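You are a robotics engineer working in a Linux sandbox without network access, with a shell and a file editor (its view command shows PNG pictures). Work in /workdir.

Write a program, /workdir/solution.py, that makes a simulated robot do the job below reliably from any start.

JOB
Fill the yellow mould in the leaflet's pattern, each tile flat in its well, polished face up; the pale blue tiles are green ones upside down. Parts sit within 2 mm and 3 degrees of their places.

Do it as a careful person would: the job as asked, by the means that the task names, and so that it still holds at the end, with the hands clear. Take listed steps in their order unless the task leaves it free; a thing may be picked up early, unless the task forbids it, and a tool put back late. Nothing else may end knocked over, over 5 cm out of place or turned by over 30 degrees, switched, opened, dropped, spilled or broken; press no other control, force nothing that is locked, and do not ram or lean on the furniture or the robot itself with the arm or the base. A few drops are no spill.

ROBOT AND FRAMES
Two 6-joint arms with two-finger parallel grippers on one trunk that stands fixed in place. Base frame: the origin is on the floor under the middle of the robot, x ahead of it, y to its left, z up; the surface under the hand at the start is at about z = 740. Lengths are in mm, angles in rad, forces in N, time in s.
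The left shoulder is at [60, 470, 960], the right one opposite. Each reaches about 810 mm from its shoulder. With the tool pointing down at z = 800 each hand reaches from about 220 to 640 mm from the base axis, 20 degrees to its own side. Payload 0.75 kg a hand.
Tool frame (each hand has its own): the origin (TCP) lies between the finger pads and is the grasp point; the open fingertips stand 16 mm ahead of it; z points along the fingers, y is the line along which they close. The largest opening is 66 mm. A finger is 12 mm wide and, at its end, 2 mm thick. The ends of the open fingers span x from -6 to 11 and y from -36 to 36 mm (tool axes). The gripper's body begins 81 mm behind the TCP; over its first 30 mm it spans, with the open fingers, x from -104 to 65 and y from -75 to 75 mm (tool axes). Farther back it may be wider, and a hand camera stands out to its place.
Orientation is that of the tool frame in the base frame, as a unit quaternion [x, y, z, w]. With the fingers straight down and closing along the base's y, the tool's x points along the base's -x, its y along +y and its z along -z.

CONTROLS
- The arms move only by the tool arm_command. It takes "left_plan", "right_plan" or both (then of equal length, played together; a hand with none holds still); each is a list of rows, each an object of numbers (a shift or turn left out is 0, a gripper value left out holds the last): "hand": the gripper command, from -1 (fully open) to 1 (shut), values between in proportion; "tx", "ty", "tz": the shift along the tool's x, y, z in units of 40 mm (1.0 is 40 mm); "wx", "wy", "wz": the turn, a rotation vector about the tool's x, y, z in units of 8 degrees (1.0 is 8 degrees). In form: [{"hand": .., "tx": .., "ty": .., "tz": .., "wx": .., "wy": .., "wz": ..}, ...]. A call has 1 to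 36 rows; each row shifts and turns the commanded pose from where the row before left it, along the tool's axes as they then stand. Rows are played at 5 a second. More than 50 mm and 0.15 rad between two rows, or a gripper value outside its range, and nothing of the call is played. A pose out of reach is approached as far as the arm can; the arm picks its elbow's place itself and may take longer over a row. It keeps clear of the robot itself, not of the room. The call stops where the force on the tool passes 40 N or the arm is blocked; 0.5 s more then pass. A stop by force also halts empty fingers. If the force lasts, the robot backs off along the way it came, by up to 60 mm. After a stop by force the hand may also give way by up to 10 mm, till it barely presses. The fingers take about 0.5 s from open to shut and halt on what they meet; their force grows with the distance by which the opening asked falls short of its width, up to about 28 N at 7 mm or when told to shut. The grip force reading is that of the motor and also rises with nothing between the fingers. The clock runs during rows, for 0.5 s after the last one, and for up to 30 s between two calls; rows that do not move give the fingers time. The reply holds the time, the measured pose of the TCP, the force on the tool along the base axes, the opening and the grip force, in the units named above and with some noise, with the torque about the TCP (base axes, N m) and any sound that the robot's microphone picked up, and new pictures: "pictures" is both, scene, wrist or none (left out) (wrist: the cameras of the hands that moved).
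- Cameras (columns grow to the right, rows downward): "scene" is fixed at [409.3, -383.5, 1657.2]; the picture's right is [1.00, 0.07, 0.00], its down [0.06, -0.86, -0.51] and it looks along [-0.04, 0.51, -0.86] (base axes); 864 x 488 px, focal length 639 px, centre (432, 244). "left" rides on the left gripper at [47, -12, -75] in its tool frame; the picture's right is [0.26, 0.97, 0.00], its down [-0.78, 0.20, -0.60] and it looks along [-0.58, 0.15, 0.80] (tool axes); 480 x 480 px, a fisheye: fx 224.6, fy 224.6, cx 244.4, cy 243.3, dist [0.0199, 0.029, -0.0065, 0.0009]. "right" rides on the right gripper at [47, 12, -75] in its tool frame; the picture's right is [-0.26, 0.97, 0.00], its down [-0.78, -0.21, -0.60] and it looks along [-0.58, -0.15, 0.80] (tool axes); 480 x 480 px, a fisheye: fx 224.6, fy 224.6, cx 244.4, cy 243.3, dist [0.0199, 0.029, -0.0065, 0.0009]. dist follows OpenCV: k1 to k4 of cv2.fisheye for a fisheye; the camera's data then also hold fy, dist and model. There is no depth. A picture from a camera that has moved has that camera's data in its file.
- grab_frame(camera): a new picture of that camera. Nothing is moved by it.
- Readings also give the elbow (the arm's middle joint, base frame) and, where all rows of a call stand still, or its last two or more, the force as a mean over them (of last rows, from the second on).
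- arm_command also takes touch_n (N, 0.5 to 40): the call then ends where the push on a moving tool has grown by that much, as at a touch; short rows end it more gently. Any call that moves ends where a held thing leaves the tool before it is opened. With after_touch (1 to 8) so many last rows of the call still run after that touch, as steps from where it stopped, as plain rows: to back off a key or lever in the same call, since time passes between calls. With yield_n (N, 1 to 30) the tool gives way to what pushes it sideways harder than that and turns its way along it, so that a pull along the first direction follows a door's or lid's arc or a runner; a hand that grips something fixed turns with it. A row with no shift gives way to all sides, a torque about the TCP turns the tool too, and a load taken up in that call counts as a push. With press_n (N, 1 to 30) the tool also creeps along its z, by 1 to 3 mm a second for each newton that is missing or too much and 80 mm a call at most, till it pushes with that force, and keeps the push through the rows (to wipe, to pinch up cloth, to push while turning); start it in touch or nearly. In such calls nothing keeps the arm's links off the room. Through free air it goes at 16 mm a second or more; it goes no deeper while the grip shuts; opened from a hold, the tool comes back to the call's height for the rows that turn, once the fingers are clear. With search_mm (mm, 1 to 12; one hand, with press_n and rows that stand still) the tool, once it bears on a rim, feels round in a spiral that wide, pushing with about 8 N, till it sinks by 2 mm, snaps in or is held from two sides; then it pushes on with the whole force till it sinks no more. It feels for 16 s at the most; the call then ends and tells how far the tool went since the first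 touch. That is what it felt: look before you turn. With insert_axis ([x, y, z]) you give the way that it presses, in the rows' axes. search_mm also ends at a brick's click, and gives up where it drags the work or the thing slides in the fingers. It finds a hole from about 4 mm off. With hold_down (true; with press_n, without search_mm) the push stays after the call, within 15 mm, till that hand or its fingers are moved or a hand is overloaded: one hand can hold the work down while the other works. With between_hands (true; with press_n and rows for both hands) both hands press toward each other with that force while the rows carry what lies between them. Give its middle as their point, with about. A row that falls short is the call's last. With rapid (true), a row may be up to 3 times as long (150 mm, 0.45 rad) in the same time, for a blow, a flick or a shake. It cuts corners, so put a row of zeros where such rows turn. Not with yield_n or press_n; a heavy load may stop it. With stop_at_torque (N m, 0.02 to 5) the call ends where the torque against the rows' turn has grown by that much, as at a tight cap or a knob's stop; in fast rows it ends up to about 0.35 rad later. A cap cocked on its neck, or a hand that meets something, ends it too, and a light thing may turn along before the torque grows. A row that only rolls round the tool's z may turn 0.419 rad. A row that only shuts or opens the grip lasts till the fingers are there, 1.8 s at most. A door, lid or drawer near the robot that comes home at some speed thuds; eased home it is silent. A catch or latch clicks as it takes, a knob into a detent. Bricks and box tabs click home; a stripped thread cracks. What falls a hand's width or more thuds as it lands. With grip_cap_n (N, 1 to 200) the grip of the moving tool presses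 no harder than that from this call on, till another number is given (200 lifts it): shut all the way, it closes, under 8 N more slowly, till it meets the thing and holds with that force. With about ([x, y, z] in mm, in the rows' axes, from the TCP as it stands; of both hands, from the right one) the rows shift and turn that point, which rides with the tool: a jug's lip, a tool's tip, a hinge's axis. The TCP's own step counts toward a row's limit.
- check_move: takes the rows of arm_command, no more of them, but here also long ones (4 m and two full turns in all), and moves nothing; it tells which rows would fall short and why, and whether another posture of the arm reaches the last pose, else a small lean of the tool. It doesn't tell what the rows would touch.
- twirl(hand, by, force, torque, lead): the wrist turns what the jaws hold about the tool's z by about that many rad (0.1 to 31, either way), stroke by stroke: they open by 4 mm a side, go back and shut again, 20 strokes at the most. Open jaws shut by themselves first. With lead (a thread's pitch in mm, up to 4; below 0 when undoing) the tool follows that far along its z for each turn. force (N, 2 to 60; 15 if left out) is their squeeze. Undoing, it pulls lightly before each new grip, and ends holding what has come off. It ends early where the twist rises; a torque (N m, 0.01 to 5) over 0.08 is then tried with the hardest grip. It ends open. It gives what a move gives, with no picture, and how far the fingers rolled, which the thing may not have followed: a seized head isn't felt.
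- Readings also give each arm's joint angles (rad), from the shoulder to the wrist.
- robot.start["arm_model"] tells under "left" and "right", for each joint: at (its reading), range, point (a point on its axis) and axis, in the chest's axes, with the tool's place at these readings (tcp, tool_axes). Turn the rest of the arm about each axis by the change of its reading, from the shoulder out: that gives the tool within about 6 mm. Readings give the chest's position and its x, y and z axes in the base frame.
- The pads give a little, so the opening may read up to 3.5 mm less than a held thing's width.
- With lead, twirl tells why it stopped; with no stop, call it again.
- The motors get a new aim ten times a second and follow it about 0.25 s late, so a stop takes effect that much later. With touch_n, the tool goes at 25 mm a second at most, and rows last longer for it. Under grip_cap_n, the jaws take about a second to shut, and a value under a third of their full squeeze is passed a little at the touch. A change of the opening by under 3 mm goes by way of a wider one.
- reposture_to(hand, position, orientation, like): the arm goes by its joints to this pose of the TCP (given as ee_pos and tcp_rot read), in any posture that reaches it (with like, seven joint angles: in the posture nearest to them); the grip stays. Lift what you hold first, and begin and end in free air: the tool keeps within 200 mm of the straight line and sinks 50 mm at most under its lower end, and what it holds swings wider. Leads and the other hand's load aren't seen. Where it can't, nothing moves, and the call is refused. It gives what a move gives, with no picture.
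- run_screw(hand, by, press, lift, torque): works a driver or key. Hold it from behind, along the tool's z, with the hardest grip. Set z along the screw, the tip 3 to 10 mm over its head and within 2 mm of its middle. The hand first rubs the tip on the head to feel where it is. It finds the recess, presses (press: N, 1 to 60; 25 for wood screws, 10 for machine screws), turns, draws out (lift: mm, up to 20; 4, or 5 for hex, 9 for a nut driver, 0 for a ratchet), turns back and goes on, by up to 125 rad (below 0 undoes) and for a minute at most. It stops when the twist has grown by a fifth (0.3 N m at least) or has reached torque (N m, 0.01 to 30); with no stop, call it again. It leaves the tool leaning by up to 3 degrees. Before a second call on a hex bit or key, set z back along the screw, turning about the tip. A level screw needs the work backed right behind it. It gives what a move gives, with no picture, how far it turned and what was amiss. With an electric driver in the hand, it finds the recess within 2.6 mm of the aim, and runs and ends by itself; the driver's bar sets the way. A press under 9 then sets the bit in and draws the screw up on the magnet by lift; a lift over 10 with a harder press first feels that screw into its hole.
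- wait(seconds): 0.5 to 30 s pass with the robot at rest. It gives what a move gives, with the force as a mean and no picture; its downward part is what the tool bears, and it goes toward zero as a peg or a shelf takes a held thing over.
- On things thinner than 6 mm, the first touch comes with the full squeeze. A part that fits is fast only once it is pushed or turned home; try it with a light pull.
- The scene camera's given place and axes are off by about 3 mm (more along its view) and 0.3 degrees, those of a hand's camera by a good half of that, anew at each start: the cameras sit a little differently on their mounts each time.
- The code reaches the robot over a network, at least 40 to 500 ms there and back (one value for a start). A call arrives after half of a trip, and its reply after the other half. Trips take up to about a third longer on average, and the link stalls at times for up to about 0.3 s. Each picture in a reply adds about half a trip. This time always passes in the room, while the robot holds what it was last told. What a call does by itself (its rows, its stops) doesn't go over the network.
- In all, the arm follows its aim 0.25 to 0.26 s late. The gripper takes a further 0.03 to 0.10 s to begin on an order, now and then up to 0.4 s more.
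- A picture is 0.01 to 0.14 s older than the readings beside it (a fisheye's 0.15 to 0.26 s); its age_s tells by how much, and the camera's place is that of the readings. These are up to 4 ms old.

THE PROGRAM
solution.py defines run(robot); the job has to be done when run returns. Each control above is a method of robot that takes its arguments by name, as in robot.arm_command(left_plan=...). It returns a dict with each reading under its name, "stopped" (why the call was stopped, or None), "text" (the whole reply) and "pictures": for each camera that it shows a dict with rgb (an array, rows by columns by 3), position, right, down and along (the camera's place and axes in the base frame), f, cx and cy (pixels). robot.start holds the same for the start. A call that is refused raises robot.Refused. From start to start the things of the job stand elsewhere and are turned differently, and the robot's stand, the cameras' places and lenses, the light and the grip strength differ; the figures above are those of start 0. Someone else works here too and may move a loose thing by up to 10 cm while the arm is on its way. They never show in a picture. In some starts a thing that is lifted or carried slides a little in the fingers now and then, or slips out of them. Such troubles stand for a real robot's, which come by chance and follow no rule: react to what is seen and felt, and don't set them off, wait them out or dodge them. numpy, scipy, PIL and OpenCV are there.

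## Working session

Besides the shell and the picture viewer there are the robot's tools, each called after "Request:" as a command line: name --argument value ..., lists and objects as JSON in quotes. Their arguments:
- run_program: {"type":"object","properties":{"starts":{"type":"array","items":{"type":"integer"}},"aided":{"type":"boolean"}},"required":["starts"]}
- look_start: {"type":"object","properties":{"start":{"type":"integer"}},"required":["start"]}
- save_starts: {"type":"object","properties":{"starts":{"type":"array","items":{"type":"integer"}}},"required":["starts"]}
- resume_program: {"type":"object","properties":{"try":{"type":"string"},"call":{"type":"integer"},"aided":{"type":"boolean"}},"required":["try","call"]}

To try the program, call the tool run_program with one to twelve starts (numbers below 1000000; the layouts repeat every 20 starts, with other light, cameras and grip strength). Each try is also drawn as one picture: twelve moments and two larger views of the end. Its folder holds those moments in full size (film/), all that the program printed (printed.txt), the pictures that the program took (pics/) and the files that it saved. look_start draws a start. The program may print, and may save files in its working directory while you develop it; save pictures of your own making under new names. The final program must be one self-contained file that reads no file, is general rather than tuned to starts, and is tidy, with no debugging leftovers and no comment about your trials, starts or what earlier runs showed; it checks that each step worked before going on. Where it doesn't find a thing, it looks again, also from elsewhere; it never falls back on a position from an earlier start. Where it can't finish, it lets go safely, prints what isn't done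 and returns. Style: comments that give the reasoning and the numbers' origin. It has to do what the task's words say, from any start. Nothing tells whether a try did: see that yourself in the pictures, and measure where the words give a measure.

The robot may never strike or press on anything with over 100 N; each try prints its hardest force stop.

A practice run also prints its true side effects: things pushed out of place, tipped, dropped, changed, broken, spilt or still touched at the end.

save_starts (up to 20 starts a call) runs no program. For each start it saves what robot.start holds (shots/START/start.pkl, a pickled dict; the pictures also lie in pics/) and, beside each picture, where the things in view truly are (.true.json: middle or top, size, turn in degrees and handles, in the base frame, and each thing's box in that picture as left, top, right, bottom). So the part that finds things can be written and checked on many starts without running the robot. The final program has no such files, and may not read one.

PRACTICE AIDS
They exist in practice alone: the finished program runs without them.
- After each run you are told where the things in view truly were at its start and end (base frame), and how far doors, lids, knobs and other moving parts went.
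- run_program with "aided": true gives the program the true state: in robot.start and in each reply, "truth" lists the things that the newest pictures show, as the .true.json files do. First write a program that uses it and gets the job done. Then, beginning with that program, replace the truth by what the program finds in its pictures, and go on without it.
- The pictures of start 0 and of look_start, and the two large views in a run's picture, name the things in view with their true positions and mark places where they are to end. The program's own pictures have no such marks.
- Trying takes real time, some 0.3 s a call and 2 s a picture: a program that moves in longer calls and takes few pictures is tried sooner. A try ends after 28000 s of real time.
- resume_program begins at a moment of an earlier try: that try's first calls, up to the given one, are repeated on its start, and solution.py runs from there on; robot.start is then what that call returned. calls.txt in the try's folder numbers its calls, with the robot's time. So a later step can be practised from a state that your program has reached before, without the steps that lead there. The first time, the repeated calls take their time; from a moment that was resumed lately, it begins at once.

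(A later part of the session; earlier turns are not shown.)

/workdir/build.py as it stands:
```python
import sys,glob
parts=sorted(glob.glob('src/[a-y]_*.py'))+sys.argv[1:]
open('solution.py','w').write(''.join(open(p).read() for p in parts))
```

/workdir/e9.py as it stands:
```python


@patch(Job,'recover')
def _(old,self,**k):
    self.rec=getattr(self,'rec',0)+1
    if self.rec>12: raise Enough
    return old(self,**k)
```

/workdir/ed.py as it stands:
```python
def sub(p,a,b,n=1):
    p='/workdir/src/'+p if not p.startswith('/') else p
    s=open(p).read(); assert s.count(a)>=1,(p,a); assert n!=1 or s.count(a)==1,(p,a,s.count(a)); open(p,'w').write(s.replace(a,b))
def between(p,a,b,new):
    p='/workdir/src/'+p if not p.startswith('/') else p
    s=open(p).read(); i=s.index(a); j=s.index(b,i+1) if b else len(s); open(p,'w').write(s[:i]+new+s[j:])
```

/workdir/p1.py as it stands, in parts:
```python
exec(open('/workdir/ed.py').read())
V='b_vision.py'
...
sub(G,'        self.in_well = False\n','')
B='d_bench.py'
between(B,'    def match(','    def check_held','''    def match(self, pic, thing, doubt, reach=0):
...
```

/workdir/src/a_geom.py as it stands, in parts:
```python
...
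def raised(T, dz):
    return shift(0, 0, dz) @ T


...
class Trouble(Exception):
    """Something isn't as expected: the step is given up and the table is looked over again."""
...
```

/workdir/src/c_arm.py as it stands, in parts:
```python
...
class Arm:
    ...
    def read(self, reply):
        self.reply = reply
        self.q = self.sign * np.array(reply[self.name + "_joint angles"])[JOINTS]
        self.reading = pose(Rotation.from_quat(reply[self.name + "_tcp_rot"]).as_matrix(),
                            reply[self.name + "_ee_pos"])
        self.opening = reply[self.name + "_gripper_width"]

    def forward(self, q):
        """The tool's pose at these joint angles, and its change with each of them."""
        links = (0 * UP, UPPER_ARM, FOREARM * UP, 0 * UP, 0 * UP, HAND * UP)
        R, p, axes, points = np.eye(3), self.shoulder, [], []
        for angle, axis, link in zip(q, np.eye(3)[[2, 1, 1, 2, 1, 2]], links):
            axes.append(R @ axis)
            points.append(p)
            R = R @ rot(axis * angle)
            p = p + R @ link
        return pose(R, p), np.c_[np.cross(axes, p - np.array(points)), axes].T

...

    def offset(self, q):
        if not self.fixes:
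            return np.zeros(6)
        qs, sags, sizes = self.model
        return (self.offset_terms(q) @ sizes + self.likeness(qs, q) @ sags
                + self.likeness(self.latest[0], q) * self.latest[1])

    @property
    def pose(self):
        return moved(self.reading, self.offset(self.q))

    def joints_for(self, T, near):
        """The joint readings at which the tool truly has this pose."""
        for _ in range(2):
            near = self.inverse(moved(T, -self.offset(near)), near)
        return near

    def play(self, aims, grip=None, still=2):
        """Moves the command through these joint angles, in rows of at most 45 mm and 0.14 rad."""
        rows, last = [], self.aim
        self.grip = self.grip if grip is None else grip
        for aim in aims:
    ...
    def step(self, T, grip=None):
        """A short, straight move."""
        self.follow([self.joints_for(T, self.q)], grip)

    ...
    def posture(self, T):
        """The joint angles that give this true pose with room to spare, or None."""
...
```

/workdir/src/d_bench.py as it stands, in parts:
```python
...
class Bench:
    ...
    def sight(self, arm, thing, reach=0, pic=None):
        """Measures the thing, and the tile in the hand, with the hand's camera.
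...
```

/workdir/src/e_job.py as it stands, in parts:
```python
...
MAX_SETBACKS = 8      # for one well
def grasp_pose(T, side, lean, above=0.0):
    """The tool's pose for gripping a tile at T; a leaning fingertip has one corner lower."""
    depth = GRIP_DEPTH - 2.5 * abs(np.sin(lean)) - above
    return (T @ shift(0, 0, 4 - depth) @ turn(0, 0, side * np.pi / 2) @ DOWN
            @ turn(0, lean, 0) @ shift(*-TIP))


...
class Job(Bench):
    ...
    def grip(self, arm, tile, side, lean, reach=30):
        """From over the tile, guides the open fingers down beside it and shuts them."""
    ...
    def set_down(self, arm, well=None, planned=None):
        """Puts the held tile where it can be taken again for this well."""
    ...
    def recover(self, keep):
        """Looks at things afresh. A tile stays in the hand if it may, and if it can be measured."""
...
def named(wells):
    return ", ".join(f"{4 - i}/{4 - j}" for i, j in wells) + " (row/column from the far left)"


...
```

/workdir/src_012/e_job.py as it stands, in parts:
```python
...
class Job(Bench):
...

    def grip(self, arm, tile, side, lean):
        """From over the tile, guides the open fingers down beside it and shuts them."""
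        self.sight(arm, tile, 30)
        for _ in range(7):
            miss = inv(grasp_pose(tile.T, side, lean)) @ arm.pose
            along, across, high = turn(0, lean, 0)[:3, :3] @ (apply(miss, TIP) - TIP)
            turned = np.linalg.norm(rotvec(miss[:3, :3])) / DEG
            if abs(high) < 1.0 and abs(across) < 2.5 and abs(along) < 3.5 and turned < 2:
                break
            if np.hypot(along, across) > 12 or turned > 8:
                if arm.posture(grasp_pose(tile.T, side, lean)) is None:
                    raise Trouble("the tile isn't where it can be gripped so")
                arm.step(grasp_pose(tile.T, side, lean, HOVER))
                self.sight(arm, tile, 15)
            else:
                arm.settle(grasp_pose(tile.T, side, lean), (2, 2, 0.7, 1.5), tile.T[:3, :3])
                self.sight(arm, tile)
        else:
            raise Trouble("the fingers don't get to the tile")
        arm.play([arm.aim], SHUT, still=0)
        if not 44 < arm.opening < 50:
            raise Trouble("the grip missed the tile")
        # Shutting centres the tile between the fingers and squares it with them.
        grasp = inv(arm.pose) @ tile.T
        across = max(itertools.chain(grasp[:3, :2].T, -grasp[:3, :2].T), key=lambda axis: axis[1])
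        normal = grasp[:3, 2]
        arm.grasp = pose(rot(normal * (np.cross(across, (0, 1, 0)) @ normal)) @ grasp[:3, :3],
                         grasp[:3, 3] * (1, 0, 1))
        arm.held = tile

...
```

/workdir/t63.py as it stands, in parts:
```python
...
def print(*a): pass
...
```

```bash
cd /workdir && cat src/e_job.py
```

```text
# ---------------------------------------------------------------- handling the tiles

GRIP_DEPTH = 4.5    # of the fingertips below a tile's top: they don't fit between seated tiles
HOVER = 30.0        # above a tile, for the picture that the grasp is aimed by
PICK_OPENING, RELEASE_OPENING = 64.0, 59.0
LEANS = np.arange(-45, 36, 5) * DEG    # a leaning hand reaches farther,
LEANING = (LEANS / DEG) ** 2 / 25      # but grips less surely and sees less; in units of effort
REGRIP = 20.0                          # what it costs in these units to put a tile down on the way

# A well has 0.75 mm of play, about what the arm scatters by. So the tile goes in tilted, with
# its lowest corner toward the wells that are still empty: that corner dips into the well well
# clear of its walls and is then pushed up to them, and the tile drops flat when it is let go.
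LOW = np.array([-1.0, 1.0])
LOW_CORNER = np.r_[24 * LOW, -4.0]
TILT = turn(*np.cross(UP, unit(np.r_[LOW, 0])) * 9 * DEG)
MAX_DEPTH = 7.5       # deeper fingertips land on the ribs before that corner is in
EASY_REACH = 600.0    # from the shoulder, for a hand that needn't lean
EASY_NEAR = 300.0     # the least x at which the hand clears the platform however it is turned
MAX_SETBACKS = 8      # for one well


def grasp_pose(T, side, lean, above=0.0):
    """The tool's pose for gripping a tile at T; a leaning fingertip has one corner lower."""
    depth = GRIP_DEPTH - 2.5 * abs(np.sin(lean)) - above
    return (T @ shift(0, 0, 4 - depth) @ turn(0, 0, side * np.pi / 2) @ DOWN
            @ turn(0, lean, 0) @ shift(*-TIP))


def entry(mould, well, sideways, height):
    """The tilted tile with its low corner so far toward the well's corner, and over the ribs."""
    corner = np.r_[LOW * (24 + np.asarray(sideways)), RIB_TOP + height - WELL_FLOOR - 4]
    return placed(mould, well) @ shift(*corner) @ TILT @ shift(*-LOW_CORNER)


def grip_depth(arm):
    """How far below the held tile's top the fingertips reach."""
    return 4 - apply(inv(arm.grasp), TIP + [(-TIP_HALF, 0, 0), (TIP_HALF, 0, 0)])[:, 2].min()


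def best_quarter(arm, T, hold, above):
    """(effort, turn): the easiest of the four turns in which a tile so held can come to T."""
    turns = [turn(0, 0, k * np.pi / 2) for k in range(4)]
    return min(((arm.effort(T @ Q @ hold, raised(T @ Q @ hold, above)), Q) for Q in turns),
               key=lambda option: option[0])


class Job(Bench):
    def __init__(self, robot):
        super().__init__(robot)
        self.pattern = {}
        self.x_range = None      # of the racks and the mould: so far, the table is free to use
        # What has been tried for the present well, so that the next try goes another way.
        self.failures, self.handovers = [], Counter()

    def failed_near(self, G, angle=np.pi):
        return sum(distance(G, F) < 20 and abs(wrap(yaw_of(G) - yaw_of(F), np.pi)) < angle
                   for F in self.failures)

    def obstacles(self, P, tile):
        """The height of what the map has at these points beside a tile."""
        seated = [Thing("green", placed(self.mould, well)) for well in self.mould.filled]
        near = [other for other in seated + self.loose if 0 < distance(other.T, tile.T) < 80]
        heights = [(thing.outside(P) < 1) * thing.corners()[:, 2].max()
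                   for thing in self.racks + [self.mould] + near]
        return np.maximum(np.max(heights, axis=0), TABLE)

    def best_side(self, arm, T, lean, tile=None):
        """(effort, side) of the easiest grasp at T; of a tile, one where the fingers have room.

        Sides count quarter turns. A far tile may be taken askew, so that the hand leans straight
        toward the shoulder; the fingers turn it square as they shut.
        """
        tips = TIP + [(x, y, 0) for x in (-TIP_HALF, TIP_HALF) for y in (-35, -27, 27, 35)]
        skews = (0, -0.2, 0.2) if tile and lean < -30 * DEG else (0,)
        options = []
        for side, skew in itertools.product(range(4), skews):
            G = grasp_pose(T, side + skew, lean)
            effort = arm.effort(G, raised(G, HOVER))
            if tile and effort < np.inf:
                P = apply(G, tips)
                effort += 8 * max(0, (self.obstacles(P, tile) - P[:, 2]).max())
                effort += 10 * self.failed_near(G, 45 * DEG) + 50 * abs(skew)
            options.append((effort, side + skew))
        return min(options)

    def efforts(self, arm, T, tile=None):
        """For each of the leans, the effort with which this arm holds a tile at T."""
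        return np.array([self.best_side(arm, T, lean, tile)[0] for lean in LEANS])

    def placing(self, well):
        """For each arm, its efforts at this well. The tile's tilt suits the left arm."""
        target = entry(self.mould, well, 0, 0)
        return {arm: self.efforts(arm, target) + 8 * (arm is self.right) for arm in self.arms}

    def best_arm(self, placing):
        return min(self.arms, key=lambda arm: (LEANING + placing[arm]).min())

    def grip(self, arm, tile, side, lean, reach=30):
        """From over the tile, guides the open fingers down beside it and shuts them."""
        self.sight(arm, tile, reach)
        for attempt in range(6):
            miss = inv(grasp_pose(tile.T, side, lean)) @ arm.pose
            along, across, high = turn(0, lean, 0)[:3, :3] @ (apply(miss, TIP) - TIP)
            turned = np.linalg.norm(rotvec(miss[:3, :3])) / DEG
            slack = max(1, attempt / 2)    # a finger may have come to rest on something
            if abs(high) < slack and abs(across) < 2.5 and abs(along) < 3.5 and turned < 2 * slack:
                break
            if np.hypot(along, across) > 12 or turned > 8 or high > HOVER + 12:
                if arm.posture(grasp_pose(tile.T, side, lean)) is None:
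                    raise Trouble("the tile isn't where it can be gripped so")
                arm.step(grasp_pose(tile.T, side, lean, HOVER))
                self.sight(arm, tile, 15)
            else:
                arm.settle(grasp_pose(tile.T, side, lean), (2, 2, 0.7, 1.5), tile.T[:3, :3])
                self.sight(arm, tile)
        else:
            raise Trouble("the fingers don't get to the tile")
        arm.play([arm.aim], SHUT, still=0)
        if not 44 < arm.opening < 50:
            raise Trouble("the grip missed the tile")
        # Shutting centres the tile between the fingers and squares it with them.
        grasp = inv(arm.pose) @ tile.T
        across = max(itertools.chain(grasp[:3, :2].T, -grasp[:3, :2].T), key=lambda axis: axis[1])
        normal = grasp[:3, 2]
        arm.grasp = pose(rot(normal * (np.cross(across, (0, 1, 0)) @ normal)) @ grasp[:3, :3],
                         grasp[:3, 3] * (1, 0, 1))
        arm.held = tile

    def pick(self, arm, tile, lean):
        side = self.best_side(arm, tile.T, lean, tile)[1]
        self.failures.append(grasp_pose(tile.T, side, lean))   # unless it ends in the well
        self.go(arm, grasp_pose(tile.T, side, lean, HOVER), grip_for(PICK_OPENING))
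        self.grip(arm, tile, side, lean)
        self.loose.remove(tile)
        tile.level = None
        arm.step(raised(arm.pose, 25))

    def let_go(self, arm, away):
        arm.held = None
        arm.play([arm.aim], grip_for(RELEASE_OPENING), still=1)
        arm.step(shift(*away) @ arm.pose)

    def carry(self, arm, T, above):
        """Brings the tile over the pose T, turned by the quarter turns that suit the arm best."""
        arm.grasp = arm.grasp @ inv(best_quarter(arm, T, inv(arm.grasp), above)[1])
        self.go(arm, raised(T @ inv(arm.grasp), above))

    def check_face(self, arm):
        """Finds out afresh which face of a green tile in the fingers is up."""
        arm.held.colour = "blue"
        self.look(arm)
        if arm.held.colour == "blue":       # tipped a little, a face no longer mirrors the lamp
            arm.step(arm.pose @ turn(0.3, 0, 0))
            self.look(arm)

    def insert(self, arm, well):
        tile, mould = arm.held, self.mould

        def move(sideways, height, within, tries=3):
            goal = entry(mould, well, sideways, height) @ inv(arm.grasp)
            if arm.stretch(goal) > MAX_STRETCH + 25:
                raise Trouble("the well is out of reach")
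            arm.settle(goal, within, mould.T[:3, :3], tries)

        def state(reach=0):
            """Where the low corner is, as entry counts it, and by what angle the tile is askew."""
            self.sight(arm, mould, reach)
            if grip_depth(arm) > MAX_DEPTH + 0.5:
                raise Trouble("the tile has slid up between the fingers")
            T = inv(placed(mould, well)) @ tile.T
            corner = apply(T, LOW_CORNER)
            return (corner[:2] * LOW - 24, corner[2] + WELL_FLOOR + 4 - RIB_TOP,
                    abs(yaw_of(T @ inv(TILT))) / DEG)

        self.carry(arm, entry(mould, well, -2, 0), 70)    # high enough to see most of the mould
        if tile.colour == "green":
            self.check_face(arm)
        if tile.colour != self.pattern[well]:
            return
        if np.linalg.norm(state(30)[0]) > 15:
            move(-2, 30, (3, 3, 3, 2))
            state(10)
        move(-2.3, 12, 0, 1)
        for _ in range(8):
            move(-2.3, 3.5, (1.5, 1.5, 1.8, 0.6))
            sideways, height, askew = state()
            if abs(sideways + 2.3).max() > 2.0 or height > 7 or askew > 1.0:
                continue
            move(-2.0, -2.8, (9, 9, 1.0, 9))
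            for _ in range(2):
                move(1.5, -3.3, (1.3, 1.3, 1.2, 9))
                sideways, height, askew = state()
                # The walls stop the corner at 0.75; one that is farther or higher rides on a rib.
                if height > -1.4 or sideways.max() > 1.8 or askew > 1.6:
                    break
                if sideways.min() > -1.0:
                    self.let_go(arm, 25 * UP)
                    return self.seat(arm, tile, well)
            arm.step(raised(arm.pose, 3.5 - height))
        raise Trouble("the tile doesn't go into its well")

    def stands_out(self, arm, well):
        """For the mould's x and y: whether the tile in this well may rest on a rib that way.

        The camera looks from the side of the low corner, which is in, across the tile.
        """
        mould, T = self.mould, arm.pose
        side = np.sign(mould.T[:3, :2] @ LOW @ T[:3, 1])
        ray, eye = T[:3, :3] @ (-0.05, -0.3 * side, 1), apply(T, arm.mount[:3, 3])
        spot = apply(placed(mould, well), 4 * UP)
        T = arm.drawn_in(shift(*spot - eye + ray * (eye - spot)[2] / ray[2]) @ T, -5)
        if clear_of_platform(T):
            arm.step(T)
        pic, tile = self.sight(arm, mould, 10), mould.filled[well]
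        tile.T = placed(mould, well)
        if face_share(pic, tile, ["mould"]) > 0.15:
            raise Trouble("the tile isn't in its well")
        sides = sides_in_place(pic, tile.T)
        return np.fmin(sides[:2], sides[2:]) != 1

    def straddle(self, well, axis, height):
        """Lowers open fingers to this height on both sides of a well, along the mould's x or y.

        Returns the arm that did, or None if neither reaches.
        """
        def goal(side, lean, above=0.0):
            lowest = WELL_FLOOR + 8 - GRIP_DEPTH - (TIP_HALF - 2.5) * abs(np.sin(lean))
            return grasp_pose(placed(self.mould, well), side, lean, height - lowest + above)

        def cost(arm, side, lean):
            effort = arm.effort(goal(side, lean), goal(side, lean, 25))
            return effort + 8 * abs(lean) + (arm is self.right)

        options = itertools.product(self.arms, (1 - axis, 3 - axis), LEANS)
        arm, side, lean = min(options, key=lambda option: cost(*option))
        if cost(arm, side, lean) == np.inf:
            return None
        self.go(arm, goal(side, lean, 70), OPEN)
        self.sight(arm, self.mould, 30)
        for above in (10, 0, 0, 0, 0):
            arm.settle(goal(side, lean, above), (1, 1, 0.6, 0.7), np.eye(3))
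            self.sight(arm, self.mould)
            miss = difference(arm.pose, goal(side, lean))
            if np.all(abs(miss) < doubts(1.3, 0.7, 0.8, 0.8)):
                break
        if np.any(abs(miss) > doubts(3, 2, 2, 2)):
            raise Trouble("the fingers don't get to the well")
        return arm

    def pinch(self, arm, opening):
        """Closes the fingers this far. The robot may report that what they met has given way."""
        with suppress(Trouble):
            arm.play([arm.aim], grip_for(opening))

    def seat(self, arm, tile, well):
        """Checks that the tile lies in its well, and nudges it in if it doesn't.

        The fingers close just above the seated tiles: they push what stands out toward the
        well's middle, and pass over it once it has dropped. With no arm given, they do so at once.
        """
        self.mould.filled[well] = tile
        self.mould.doubtful.add(well)
        try:
            out = self.stands_out(arm, well) if arm else np.ones(2, bool)
            for _ in range(2):
                if not out.any():
                    break
                for axis in np.argsort(~out):
                    if nudging := self.straddle(well, axis, WELL_FLOOR + 8 + 1.2):
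                        arm = nudging
                        self.pinch(arm, 45)
                        self.let_go(arm, 25 * UP)
                if arm is None:
                    raise Trouble("the well is out of reach")
                out = self.stands_out(arm, well)
        except Trouble:
            del self.mould.filled[well]
            raise
        if not out.any():
            self.mould.doubtful.remove(well)
        self.failures, self.handovers = [], Counter()

    def shift_mould(self):
        """Slides the mould if its empty wells are too far or too near for a steady hand."""
        mould = self.mould
        wells = np.array([placed(mould, well)[:2, 3] for well in self.empty_wells()])
        corners = mould.corners()[[0, 2, 6, 4], :2]
        rim = np.vstack([np.linspace(a, b, 12) for a, b in zip(corners, np.roll(corners, 1, 0))])

        def strain(way):      # the tile's tilt suits the left arm
            far = np.min([np.linalg.norm(wells + way - arm.shoulder[:2], axis=1)
                          + 35 * (arm is self.right) for arm in self.arms], axis=0).max()
            return max(far - EASY_REACH, 2 * (EASY_NEAR - (wells + way)[:, 0].min()), 0)

        def free(way):
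            P = np.vstack([rim + share * way for share in (0.3, 0.6, 1)])
            return (all(thing.outside(P).min() > 18 for thing in self.racks + self.loose)
                    and self.x_range[0] - 17 < P[:, 0].min() and P[:, 0].max() < self.x_range[1] + 17)

        stay = np.zeros(2)
        if strain(stay) < 45:
            return
        ways = map(np.array, itertools.product(range(-150, 41, 10), range(-80, 121, 10)))
        way = min([stay, *filter(free, ways)], key=lambda way: strain(way) + 0.1 * np.hypot(*way))
        row = 0 if way[0] < 0 else 3      # drawn by its leading row, it follows straight
        if strain(way) > strain(stay) - 20 or any((row, j) in mould.filled for j in range(4)):
            return
        if arm := self.straddle((row, 2), 1, WELL_FLOOR + 1.3):
            self.pinch(arm, PITCH - 2.5)      # a light grip on the ribs beside that well
            start, steps = arm.pose, int(np.hypot(*way) / 25) + 1
            for share in np.linspace(0, 1, steps + 1)[1:]:
                arm.step(shift(*share * way, 0) @ start)
            mould.T = shift(*way, 0) @ mould.T
            self.let_go(arm, 25 * UP)
            self.sight(arm, mould, 60, self.view(arm, *mould.T[:2, 3]))

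    def free_spots(self, giver, taker):
        """Places where one arm may put a tile down for the other, or for itself; handiest first."""
        things = self.racks + [self.mould]
        spots = [rack.T @ shift(x, y, RAIL_TOP + 4 - rack.T[2, 3]) for rack in self.racks
                 for x, y in SLOTS]
        spots = [T for T in spots if all(distance(T, tile.T) > 55 for tile in self.loose)]
        for x, y in itertools.product(np.arange(self.x_range[0] + 40, 520, 20), range(-300, 301, 20)):
            if all(thing.outside((x, y)) > 65 for thing in things + self.loose):
                yaw = np.arctan2(y - taker.shoulder[1], x - taker.shoulder[0])
                spots.append(flat(x, y, TABLE + 4, wrap(yaw, np.pi / 2)))

        def strain(T):
            far = [np.linalg.norm(T[:2, 3] - arm.shoulder[:2]) for arm in (taker, giver)]
            return max(far[0], far[1] - 60, 450) + 2 * max(0, EASY_NEAR - T[0, 3])

        return sorted(spots, key=strain)

    def set_down(self, arm, well=None, planned=None):
        """Puts the held tile where it can be taken again for this well."""
        tile = arm.held
        spots = self.free_spots(arm, self.best_arm(self.placing(well)) if well else arm)
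        spot = next((T for T in [planned] * (planned is not None) + spots
                     if best_quarter(arm, T, inv(arm.grasp), 110)[0] < np.inf), None)
        if spot is None:
            raise Trouble("there is no free place for the tile")
        beside = min(self.racks + [self.mould], key=lambda thing: thing.outside(spot[:3, 3]))
        place = inv(beside.T) @ spot
        self.carry(arm, spot, 110)
        with suppress(Trouble):     # a tile that can't be measured has to be put down all the same
            self.sight(arm, beside, 20)
        spot = beside.T @ place
        arm.step(raised(spot, 15) @ inv(arm.grasp))
        arm.settle(raised(spot, 0.3) @ inv(arm.grasp), (3, 3, 1, 2), np.eye(3))
        self.let_go(arm, 30 * UP)
        tile.T, tile.level = spot, spot[2, 3]
        self.loose.append(tile)

    def hand_over(self, giver, well):
        """Turns the held tile over: the other hand takes it from below, across the first grip."""
        tile, taker = giver.held, self.other(giver)
        lean = LEANS[np.argmin(LEANING + np.minimum(self.placing(well)[taker], 2 * REGRIP))]
        over = turn(np.pi, 0, 0)
        facing = shift(400, 0, 910) @ turn(-giver.side * np.pi / 2, 0, 0)
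        across = int(abs(giver.grasp[1, 1]) > 0.7)
        options = []
        for roll, side in itertools.product(np.arange(8) * np.pi / 4, (across, across + 2)):
            T = facing @ turn(0, 0, roll)
            G = grasp_pose(T @ over, side, lean)
            effort = giver.effort(T @ inv(giver.grasp)) + taker.effort(G, shift(0, 60 * taker.side, 0) @ G)
            effort += 3 * G[0, 0]      # a camera that looks toward the wall sees the tile best
            options.append((effort + 2 * self.handovers[roll, side], roll, side))
        effort, roll, side = min(options)
        if effort == np.inf:
            raise Trouble("the tile can't be handed over")
        self.handovers[roll, side] += 1
        self.park(taker)
        self.parked.clear()
        giver.travel(facing @ turn(0, 0, roll) @ inv(giver.grasp), 910)
        self.look(giver)
        turned = Thing("shaded", tile.T @ over)
        turned.level = None
        taker.travel(grasp_pose(turned.T, side, lean, 110), 910, grip_for(66))
        taker.step(grasp_pose(turned.T, side, lean, 55))
        self.grip(taker, turned, side, lean, 40)
        turned.colour = "green"    # this is checked before it goes in
        self.let_go(giver, 60 * tile.T[:3, 2])
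        taker.step(shift(*60 * turned.T[:3, 2]) @ taker.pose)

    def plan(self, well):
        """The way to this well: (tile, arm, lean, where to put it down for a new grip or None).

        The tiles are shared out among all empty wells of the colour, so that each stays with a
        well that its arm reaches.
        """
        colour = self.pattern[well]
        placings = [self.placing(w) for w in self.empty_wells() if self.pattern[w] == colour]
        tiles = [tile for tile in self.loose if LOOKS[tile.colour] == LOOKS[colour]]

        @functools.cache
        def relays(giver, taker):
            return [(T, self.efforts(giver, T), self.efforts(taker, T))
                    for T in self.free_spots(giver, taker)[:3]]

        def ways(tile, picking, placing):
            taker = self.best_arm(placing)
            for arm in self.arms:
                if tile.colour == "blue":
                    after = np.minimum(placing[self.other(arm)], 2 * REGRIP) + LEANING
                    yield picking[arm] + after.min(), arm, None
                    continue
                yield picking[arm] + placing[arm], arm, None
                for T, giving, taking in relays(arm, taker):
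                    after = REGRIP + LEANING + taking + placing[taker]
                    yield picking[arm] - LEANING / 2 + giving + after.min(), arm, T

        costs, plans = np.zeros((len(tiles), len(placings))), []
        for tile, row in zip(tiles, costs):
            picking = {arm: LEANING + self.efforts(arm, tile.T, tile) for arm in self.arms}
            best = [min(ways(tile, picking, placing), key=lambda way: way[0].min())
                    for placing in placings]
            row[:] = [min(cost.min(), 1e3) for cost, _, _ in best]
            cost, arm, spot = best[0]
            plans.append((tile, arm, LEANS[cost.argmin()], spot) if row[0] < 1e3 else None)
            if plans[-1]:
                # This well comes first. A tile that has dropped is in the way, so it goes first.
                row[0] += 25 * self.failed_near(tile.T) - 100 * (tile.level is None) - 1e4
        if not any(plans):
            raise Trouble(f"no {colour} tile can be brought to the next well")
        rows, columns = linear_sum_assignment(costs)
        return plans[rows[columns.argmin()]]

    def fill(self, well):
        """Makes the next move toward filling this well."""
        colour, spot = self.pattern[well], None
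        if not any(arm.held for arm in self.arms):
            home = placed(self.mould, well)
            for tile in self.loose:
                if (tile.colour == colour and distance(tile.T, home) < 7 and not self.failed_near(home)
                        and abs(wrap(yaw_of(tile.T) - yaw_of(home), np.pi / 2)) < 8 * DEG):
                    self.failures.append(home)
                    self.loose.remove(tile)
                    return self.seat(None, tile, well)
            self.shift_mould()
            tile, arm, lean, spot = self.plan(well)
            print(well, colour, tile.colour, spot is not None, arm.name, round(lean / DEG))
            self.pick(arm, tile, lean)
        arm = self.left if self.left.held else self.right
        if arm.held.colour == "blue":
            self.hand_over(arm, well)
        elif (arm.held.colour == colour and spot is None and grip_depth(arm) < MAX_DEPTH and
              best_quarter(arm, entry(self.mould, well, 0, 0), inv(arm.grasp), 70)[0] < np.inf):
            self.insert(arm, well)
        else:
            self.set_down(arm, well, spot)

    def back_off(self):
        for arm in self.arms:
            if not 44 < arm.opening < 50:
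                arm.held = None
            if not arm.held:
                arm.play([arm.aim], OPEN)
            if arm not in self.parked:
                arm.step(arm.pose @ shift(0, 0, -30))

    def recover(self, keep):
        """Looks at things afresh. A tile stays in the hand if it may, and if it can be measured."""
        self.back_off()
        for arm in self.arms:
            if arm.held:
                with suppress(Trouble):
                    self.sight(arm, self.mould, 60, self.view(arm, *self.mould.T[:2, 3]))
                    if keep:
                        return
                self.set_down(arm)
        self.survey()

    def check_all(self):
        """A last look at the whole mould: a well that shows another colour counts as empty."""
        for well in sorted(self.mould.doubtful):
            self.seat(None, self.mould.filled[well], well)
        pic = self.sight(self.left, self.mould, 60, self.view(self.left, *self.mould.T[:2, 3]))
        for well, tile in list(self.mould.filled.items()):
            tile.T = placed(self.mould, well)
            wrong = [name for name in ("mould", "red", "green") if name != tile.colour]
            if face_share(pic, tile, wrong) > 0.5:
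                del self.mould.filled[well]
                raise Trouble("a well doesn't show its tile")

    def work(self):
        self.first_map()
        xs = np.concatenate([thing.corners()[:, 0] for thing in self.racks + [self.mould]])
        self.x_range = xs.min(), xs.max()
        self.pattern = self.read_pattern()
        moves, setbacks, unsure = Counter(), Counter(), True
        while True:
            well = next(iter(self.empty_wells()), None)
            moves[well] += 1
            try:
                if unsure:
                    self.recover(keep=setbacks[well] % 2 == 1)
                    unsure = False
                if well is None:
                    return self.check_all()
                if moves[well] > 2 * MAX_SETBACKS:
                    raise Trouble("the tile doesn't get to its well")
                self.fill(well)
            except (Trouble, self.robot.Refused) as trouble:
                print("trouble:", trouble)
                setbacks[well] += 1
                unsure = True
                if setbacks[well] > MAX_SETBACKS:
                    raise

    def withdraw(self):
        """Leaves the hands empty and clear of the work."""
        with suppress(Trouble, self.robot.Refused):
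            self.back_off()
        for arm in sorted(self.arms, key=lambda arm: not arm.held):
            with suppress(Trouble, self.robot.Refused):
                if arm.held:
                    self.set_down(arm)
            with suppress(Trouble, self.robot.Refused):
                self.park(arm)


def named(wells):
    return ", ".join(f"{4 - i}/{4 - j}" for i, j in wells) + " (row/column from the far left)"


def run(robot):
    job = Job(robot)
    try:
        job.work()
    except (Trouble, robot.Refused) as trouble:
        print(f"Not done: {trouble}. Still to fill: {named(job.empty_wells() if job.mould else WELLS)}")
    if job.mould and job.mould.doubtful:
        print(f"These tiles may not lie flat: {named(sorted(job.mould.doubtful))}")
    job.withdraw()
```

```bash
cd /workdir && cat > /tmp/e.py <<'EOF'
exec(open('/workdir/ed.py').read())
sub('c_arm.py','''    def forward(self, q):
''','''    @property
    def grips(self):
        """Whether a tile is between the pads, which give by up to 3.5 mm."""
        return 44 < self.opening < 50

    def forward(self, q):
''')
sub('d_bench.py','if not 44 < arm.opening < 50:','if not arm.grips:')
sub('e_job.py','''        if not 44 < arm.opening < 50:
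            raise Trouble("the grip missed the tile")''','''        if not arm.grips:
            raise Trouble("the grip missed the tile")''')
sub('e_job.py','''            if not 44 < arm.opening < 50:
                arm.held = None''','''            if not arm.grips:
                arm.held = None''')
sub('e_job.py','''    def grip(self, arm, tile, side, lean, reach=30):
        """From over the tile, guides the open fingers down beside it and shuts them."""
        self.sight(arm, tile, reach)
''','''    def grip(self, arm, tile, side, lean):
        """From over a tile just sighted, guides the open fingers down beside it and shuts them."""
''')
sub('e_job.py','''        self.grip(arm, tile, side, lean)
        self.loose.remove(tile)
        tile.level = None
        arm.step(raised(arm.pose, 25))
''','''        self.sight(arm, tile, 30)
        if arm.posture(grasp_pose(tile.T, side, lean)) is None:
            return      # it lies off its place on the map, and that calls for another plan
        self.grip(arm, tile, side, lean)
        self.loose.remove(tile)
        tile.level = None
        arm.step(raised(arm.pose, 25))
''')
sub('e_job.py','''        self.grip(taker, turned, side, lean, 40)
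''','''        self.sight(taker, turned, 40)
        self.grip(taker, turned, side, lean)
''')
sub('e_job.py','''        arm = self.left if self.left.held else self.right
        if arm.held.colour == "blue":
''','''        arm = self.left if self.left.held else self.right
        if not arm.held:
            return
        if arm.held.colour == "blue":
''')
sub('e_job.py','''        spot = beside.T @ place
''','''        if not arm.grips:
            raise Trouble("the tile has left the fingers")
        spot = beside.T @ place
''')
sub('e_job.py','''    def set_down(self, arm, well=None, planned=None):''','''    def set_down(self, arm, well, planned=None):''')
sub('e_job.py','''    def recover(self, keep):''','''    def recover(self, well, keep):''')
sub('e_job.py','''                        return
                self.set_down(arm)
''','''                        return
                if not arm.grips:
                    raise Trouble("the tile has left the fingers")
                self.set_down(arm, well)
''')
sub('e_job.py','''self.recover(keep=setbacks[well] % 2 == 1)''','''self.recover(well, keep=setbacks[well] % 2 == 1)''')
sub('e_job.py','''                    self.set_down(arm)
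''','''                    self.set_down(arm, None)
''')
sub('e_job.py','moves[well] > 2 * MAX_SETBACKS','moves[well] > 4 * MAX_SETBACKS')
sub('e_job.py','''    if job.mould and job.mould.doubtful:
        print(f"These tiles may not lie flat: {named(sorted(job.mould.doubtful))}")''','''    if job.mould and job.mould.doubtful:
        print(f"A tile may not lie flat in: {named(sorted(job.mould.doubtful))}")''')
EOF
python3 /tmp/e.py; sed -i 's/def _(old,self,\*\*k):/def _(old,self,*a,**k):/; s/return old(self,\*\*k)/return old(self,*a,**k)/' e9.py; cat e9.py; cat t57.py; cat t63.py
```

```text
@patch(Job,'recover')
def _(old,self,*a,**k):
    self.rec=getattr(self,'rec',0)+1
    if self.rec>12: raise Enough
    return old(self,*a,**k)
# dry check of shift_mould planning
exec(open('/workdir/dev.py').read())
class R: pass
class Stop(Exception): pass
for i in range(20):
    r=R(); r.start=start(i); j=Job(r)
    pic=Picture(r.start['pictures']['scene']); pic.balance(); j.chart(pic)
    m,_=load(i); j.mould=Thing('mould',flat(*m['centre'],wrap(m['yaw']*DEG,np.pi/2)))
    xs=np.concatenate([t.corners()[:,0] for t in j.racks+[j.mould]]); j.x_range=xs.min(),xs.max()
    def st(well,axis,h):
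        f=sys._getframe(1); print(i,len(j.racks),well,f.f_locals['way'],round(f.f_locals['strain'](np.zeros(2))),round(f.f_locals['strain'](f.f_locals['way'])))
    j.straddle=st; j.shift_mould()
# dry run of the planner on the true layouts
exec(open('/workdir/dev.py').read())
import builtins
class R: pass
PAT=dict(zip(WELLS,[dict(R='red',G='green',C='cream')[c] for c in 'CGGRGCRGGRCGRGGC']))
def print(*a): pass
class D(Job):
    def pick(s,arm,tile,lean):
        side=s.best_side(arm,tile.T,lean,tile)[1]; s.loose.remove(tile); arm.held=tile; arm.grasp=inv(grasp_pose(tile.T,side,lean))@tile.T
        s.o+=f" {arm.name[0]}{round(lean/DEG) or ''}"
    def insert(s,arm,well): s.mould.filled[well]=arm.held; arm.held=None; s.o+=' |'*(well[1]==3)
    def hand_over(s,g,well):
        t=s.other(g); lean=LEANS[np.argmin(LEANING + np.minimum(s.placing(well)[t], 2 * REGRIP))]
        t.held,g.held=g.held,None; t.held.colour='green'; t.grasp=inv(grasp_pose(np.eye(4),0,lean)); s.o+=f">{round(lean/DEG) or ''}"
    def carry(s,arm,T,a): s.o+='_'+('T' if T[2,3]<750 else 'R')
    def sight(s,*a): pass
    def view(s,*a): pass
    def pinch(s,*a): pass
    def let_go(s,arm,away): arm.held=None
    def straddle(s,*a): s.o+=' drag'; return s.left
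rng=np.random.default_rng(int(sys.argv[2])); sd=float(sys.argv[3])
for i in eval(sys.argv[1]):
    r=R(); r.start=start(i); j=D(r); j.o=''; j.pattern=PAT; t0=time.time()
    for a in j.arms: a.step=a.settle=lambda *a:None
    m,ts=load(i); j.mould=Thing('mould',flat(*m['centre'],wrap(m['yaw']*DEG,np.pi/2)))
    P=np.array([t['centre'][:2] for t in ts])
    if i==18: j.racks=[Thing('rack',flat(362,449,743,-5*DEG)),Thing('rack',flat(356,-134,743,5*DEG))]
    else: pic=Picture(r.start['pictures']['scene']); pic.balance(); j.chart(pic)
    for rack in j.racks:
        for x,y in SLOTS:
            T=rack.T@shift(x,y,17); k=np.linalg.norm(P-T[:2,3],axis=1); t=ts[k.argmin()]
            j.loose.append(Thing('red' if k.min()>35 else 'blue' if t['tilt']>90 else t['name'].split()[0],T))
    S=shift(*rng.normal(0,sd,2),0)
    for t in j.loose+j.racks+[j.mould]: t.T=S@t.T
    xs=np.concatenate([t.corners()[:,0] for t in j.racks+[j.mould]]); j.x_range=xs.min(),xs.max()
    c=Counter(t.colour[0] for t in j.loose)
    try:
        for k in range(40):
            if not j.empty_wells(): break
            j.fill(j.empty_wells()[0])
    except Trouble as e: j.o+=f' TROUBLE {e}'
    builtins.print(i,''.join(f'{k}{v}' for k,v in sorted(c.items())),j.o,f'{time.time()-t0:.0f}s',flush=True)
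```

```bash
cd /workdir && python3 build.py x_log.py e9.py && sed -i 's/if strain(stay) < 45/if strain(stay) < 45/' src/e_job.py && OMP_NUM_THREADS=1 timeout 500 python3 t57.py
```

```text
1 2 (0, 2) [-60  50] 75 0
2 2 (3, 2) [30 50] 49 1
3 2 (0, 2) [-60  10] 91 35
5 2 (0, 2) [-130  -20] 131 21
6 2 (0, 2) [-50  80] 110 20
11 2 (3, 2) [40  0] 105 25
18 1 (3, 2) [40  0] 93 13
```

```bash
cd /workdir && sed -i 's/if strain(stay) < 45/if strain(stay) < 60/' src/e_job.py && python3 build.py x_log.py e9.py && python3 -c "import solution" ; rm -f log.txt
```

```text
(no output)
```

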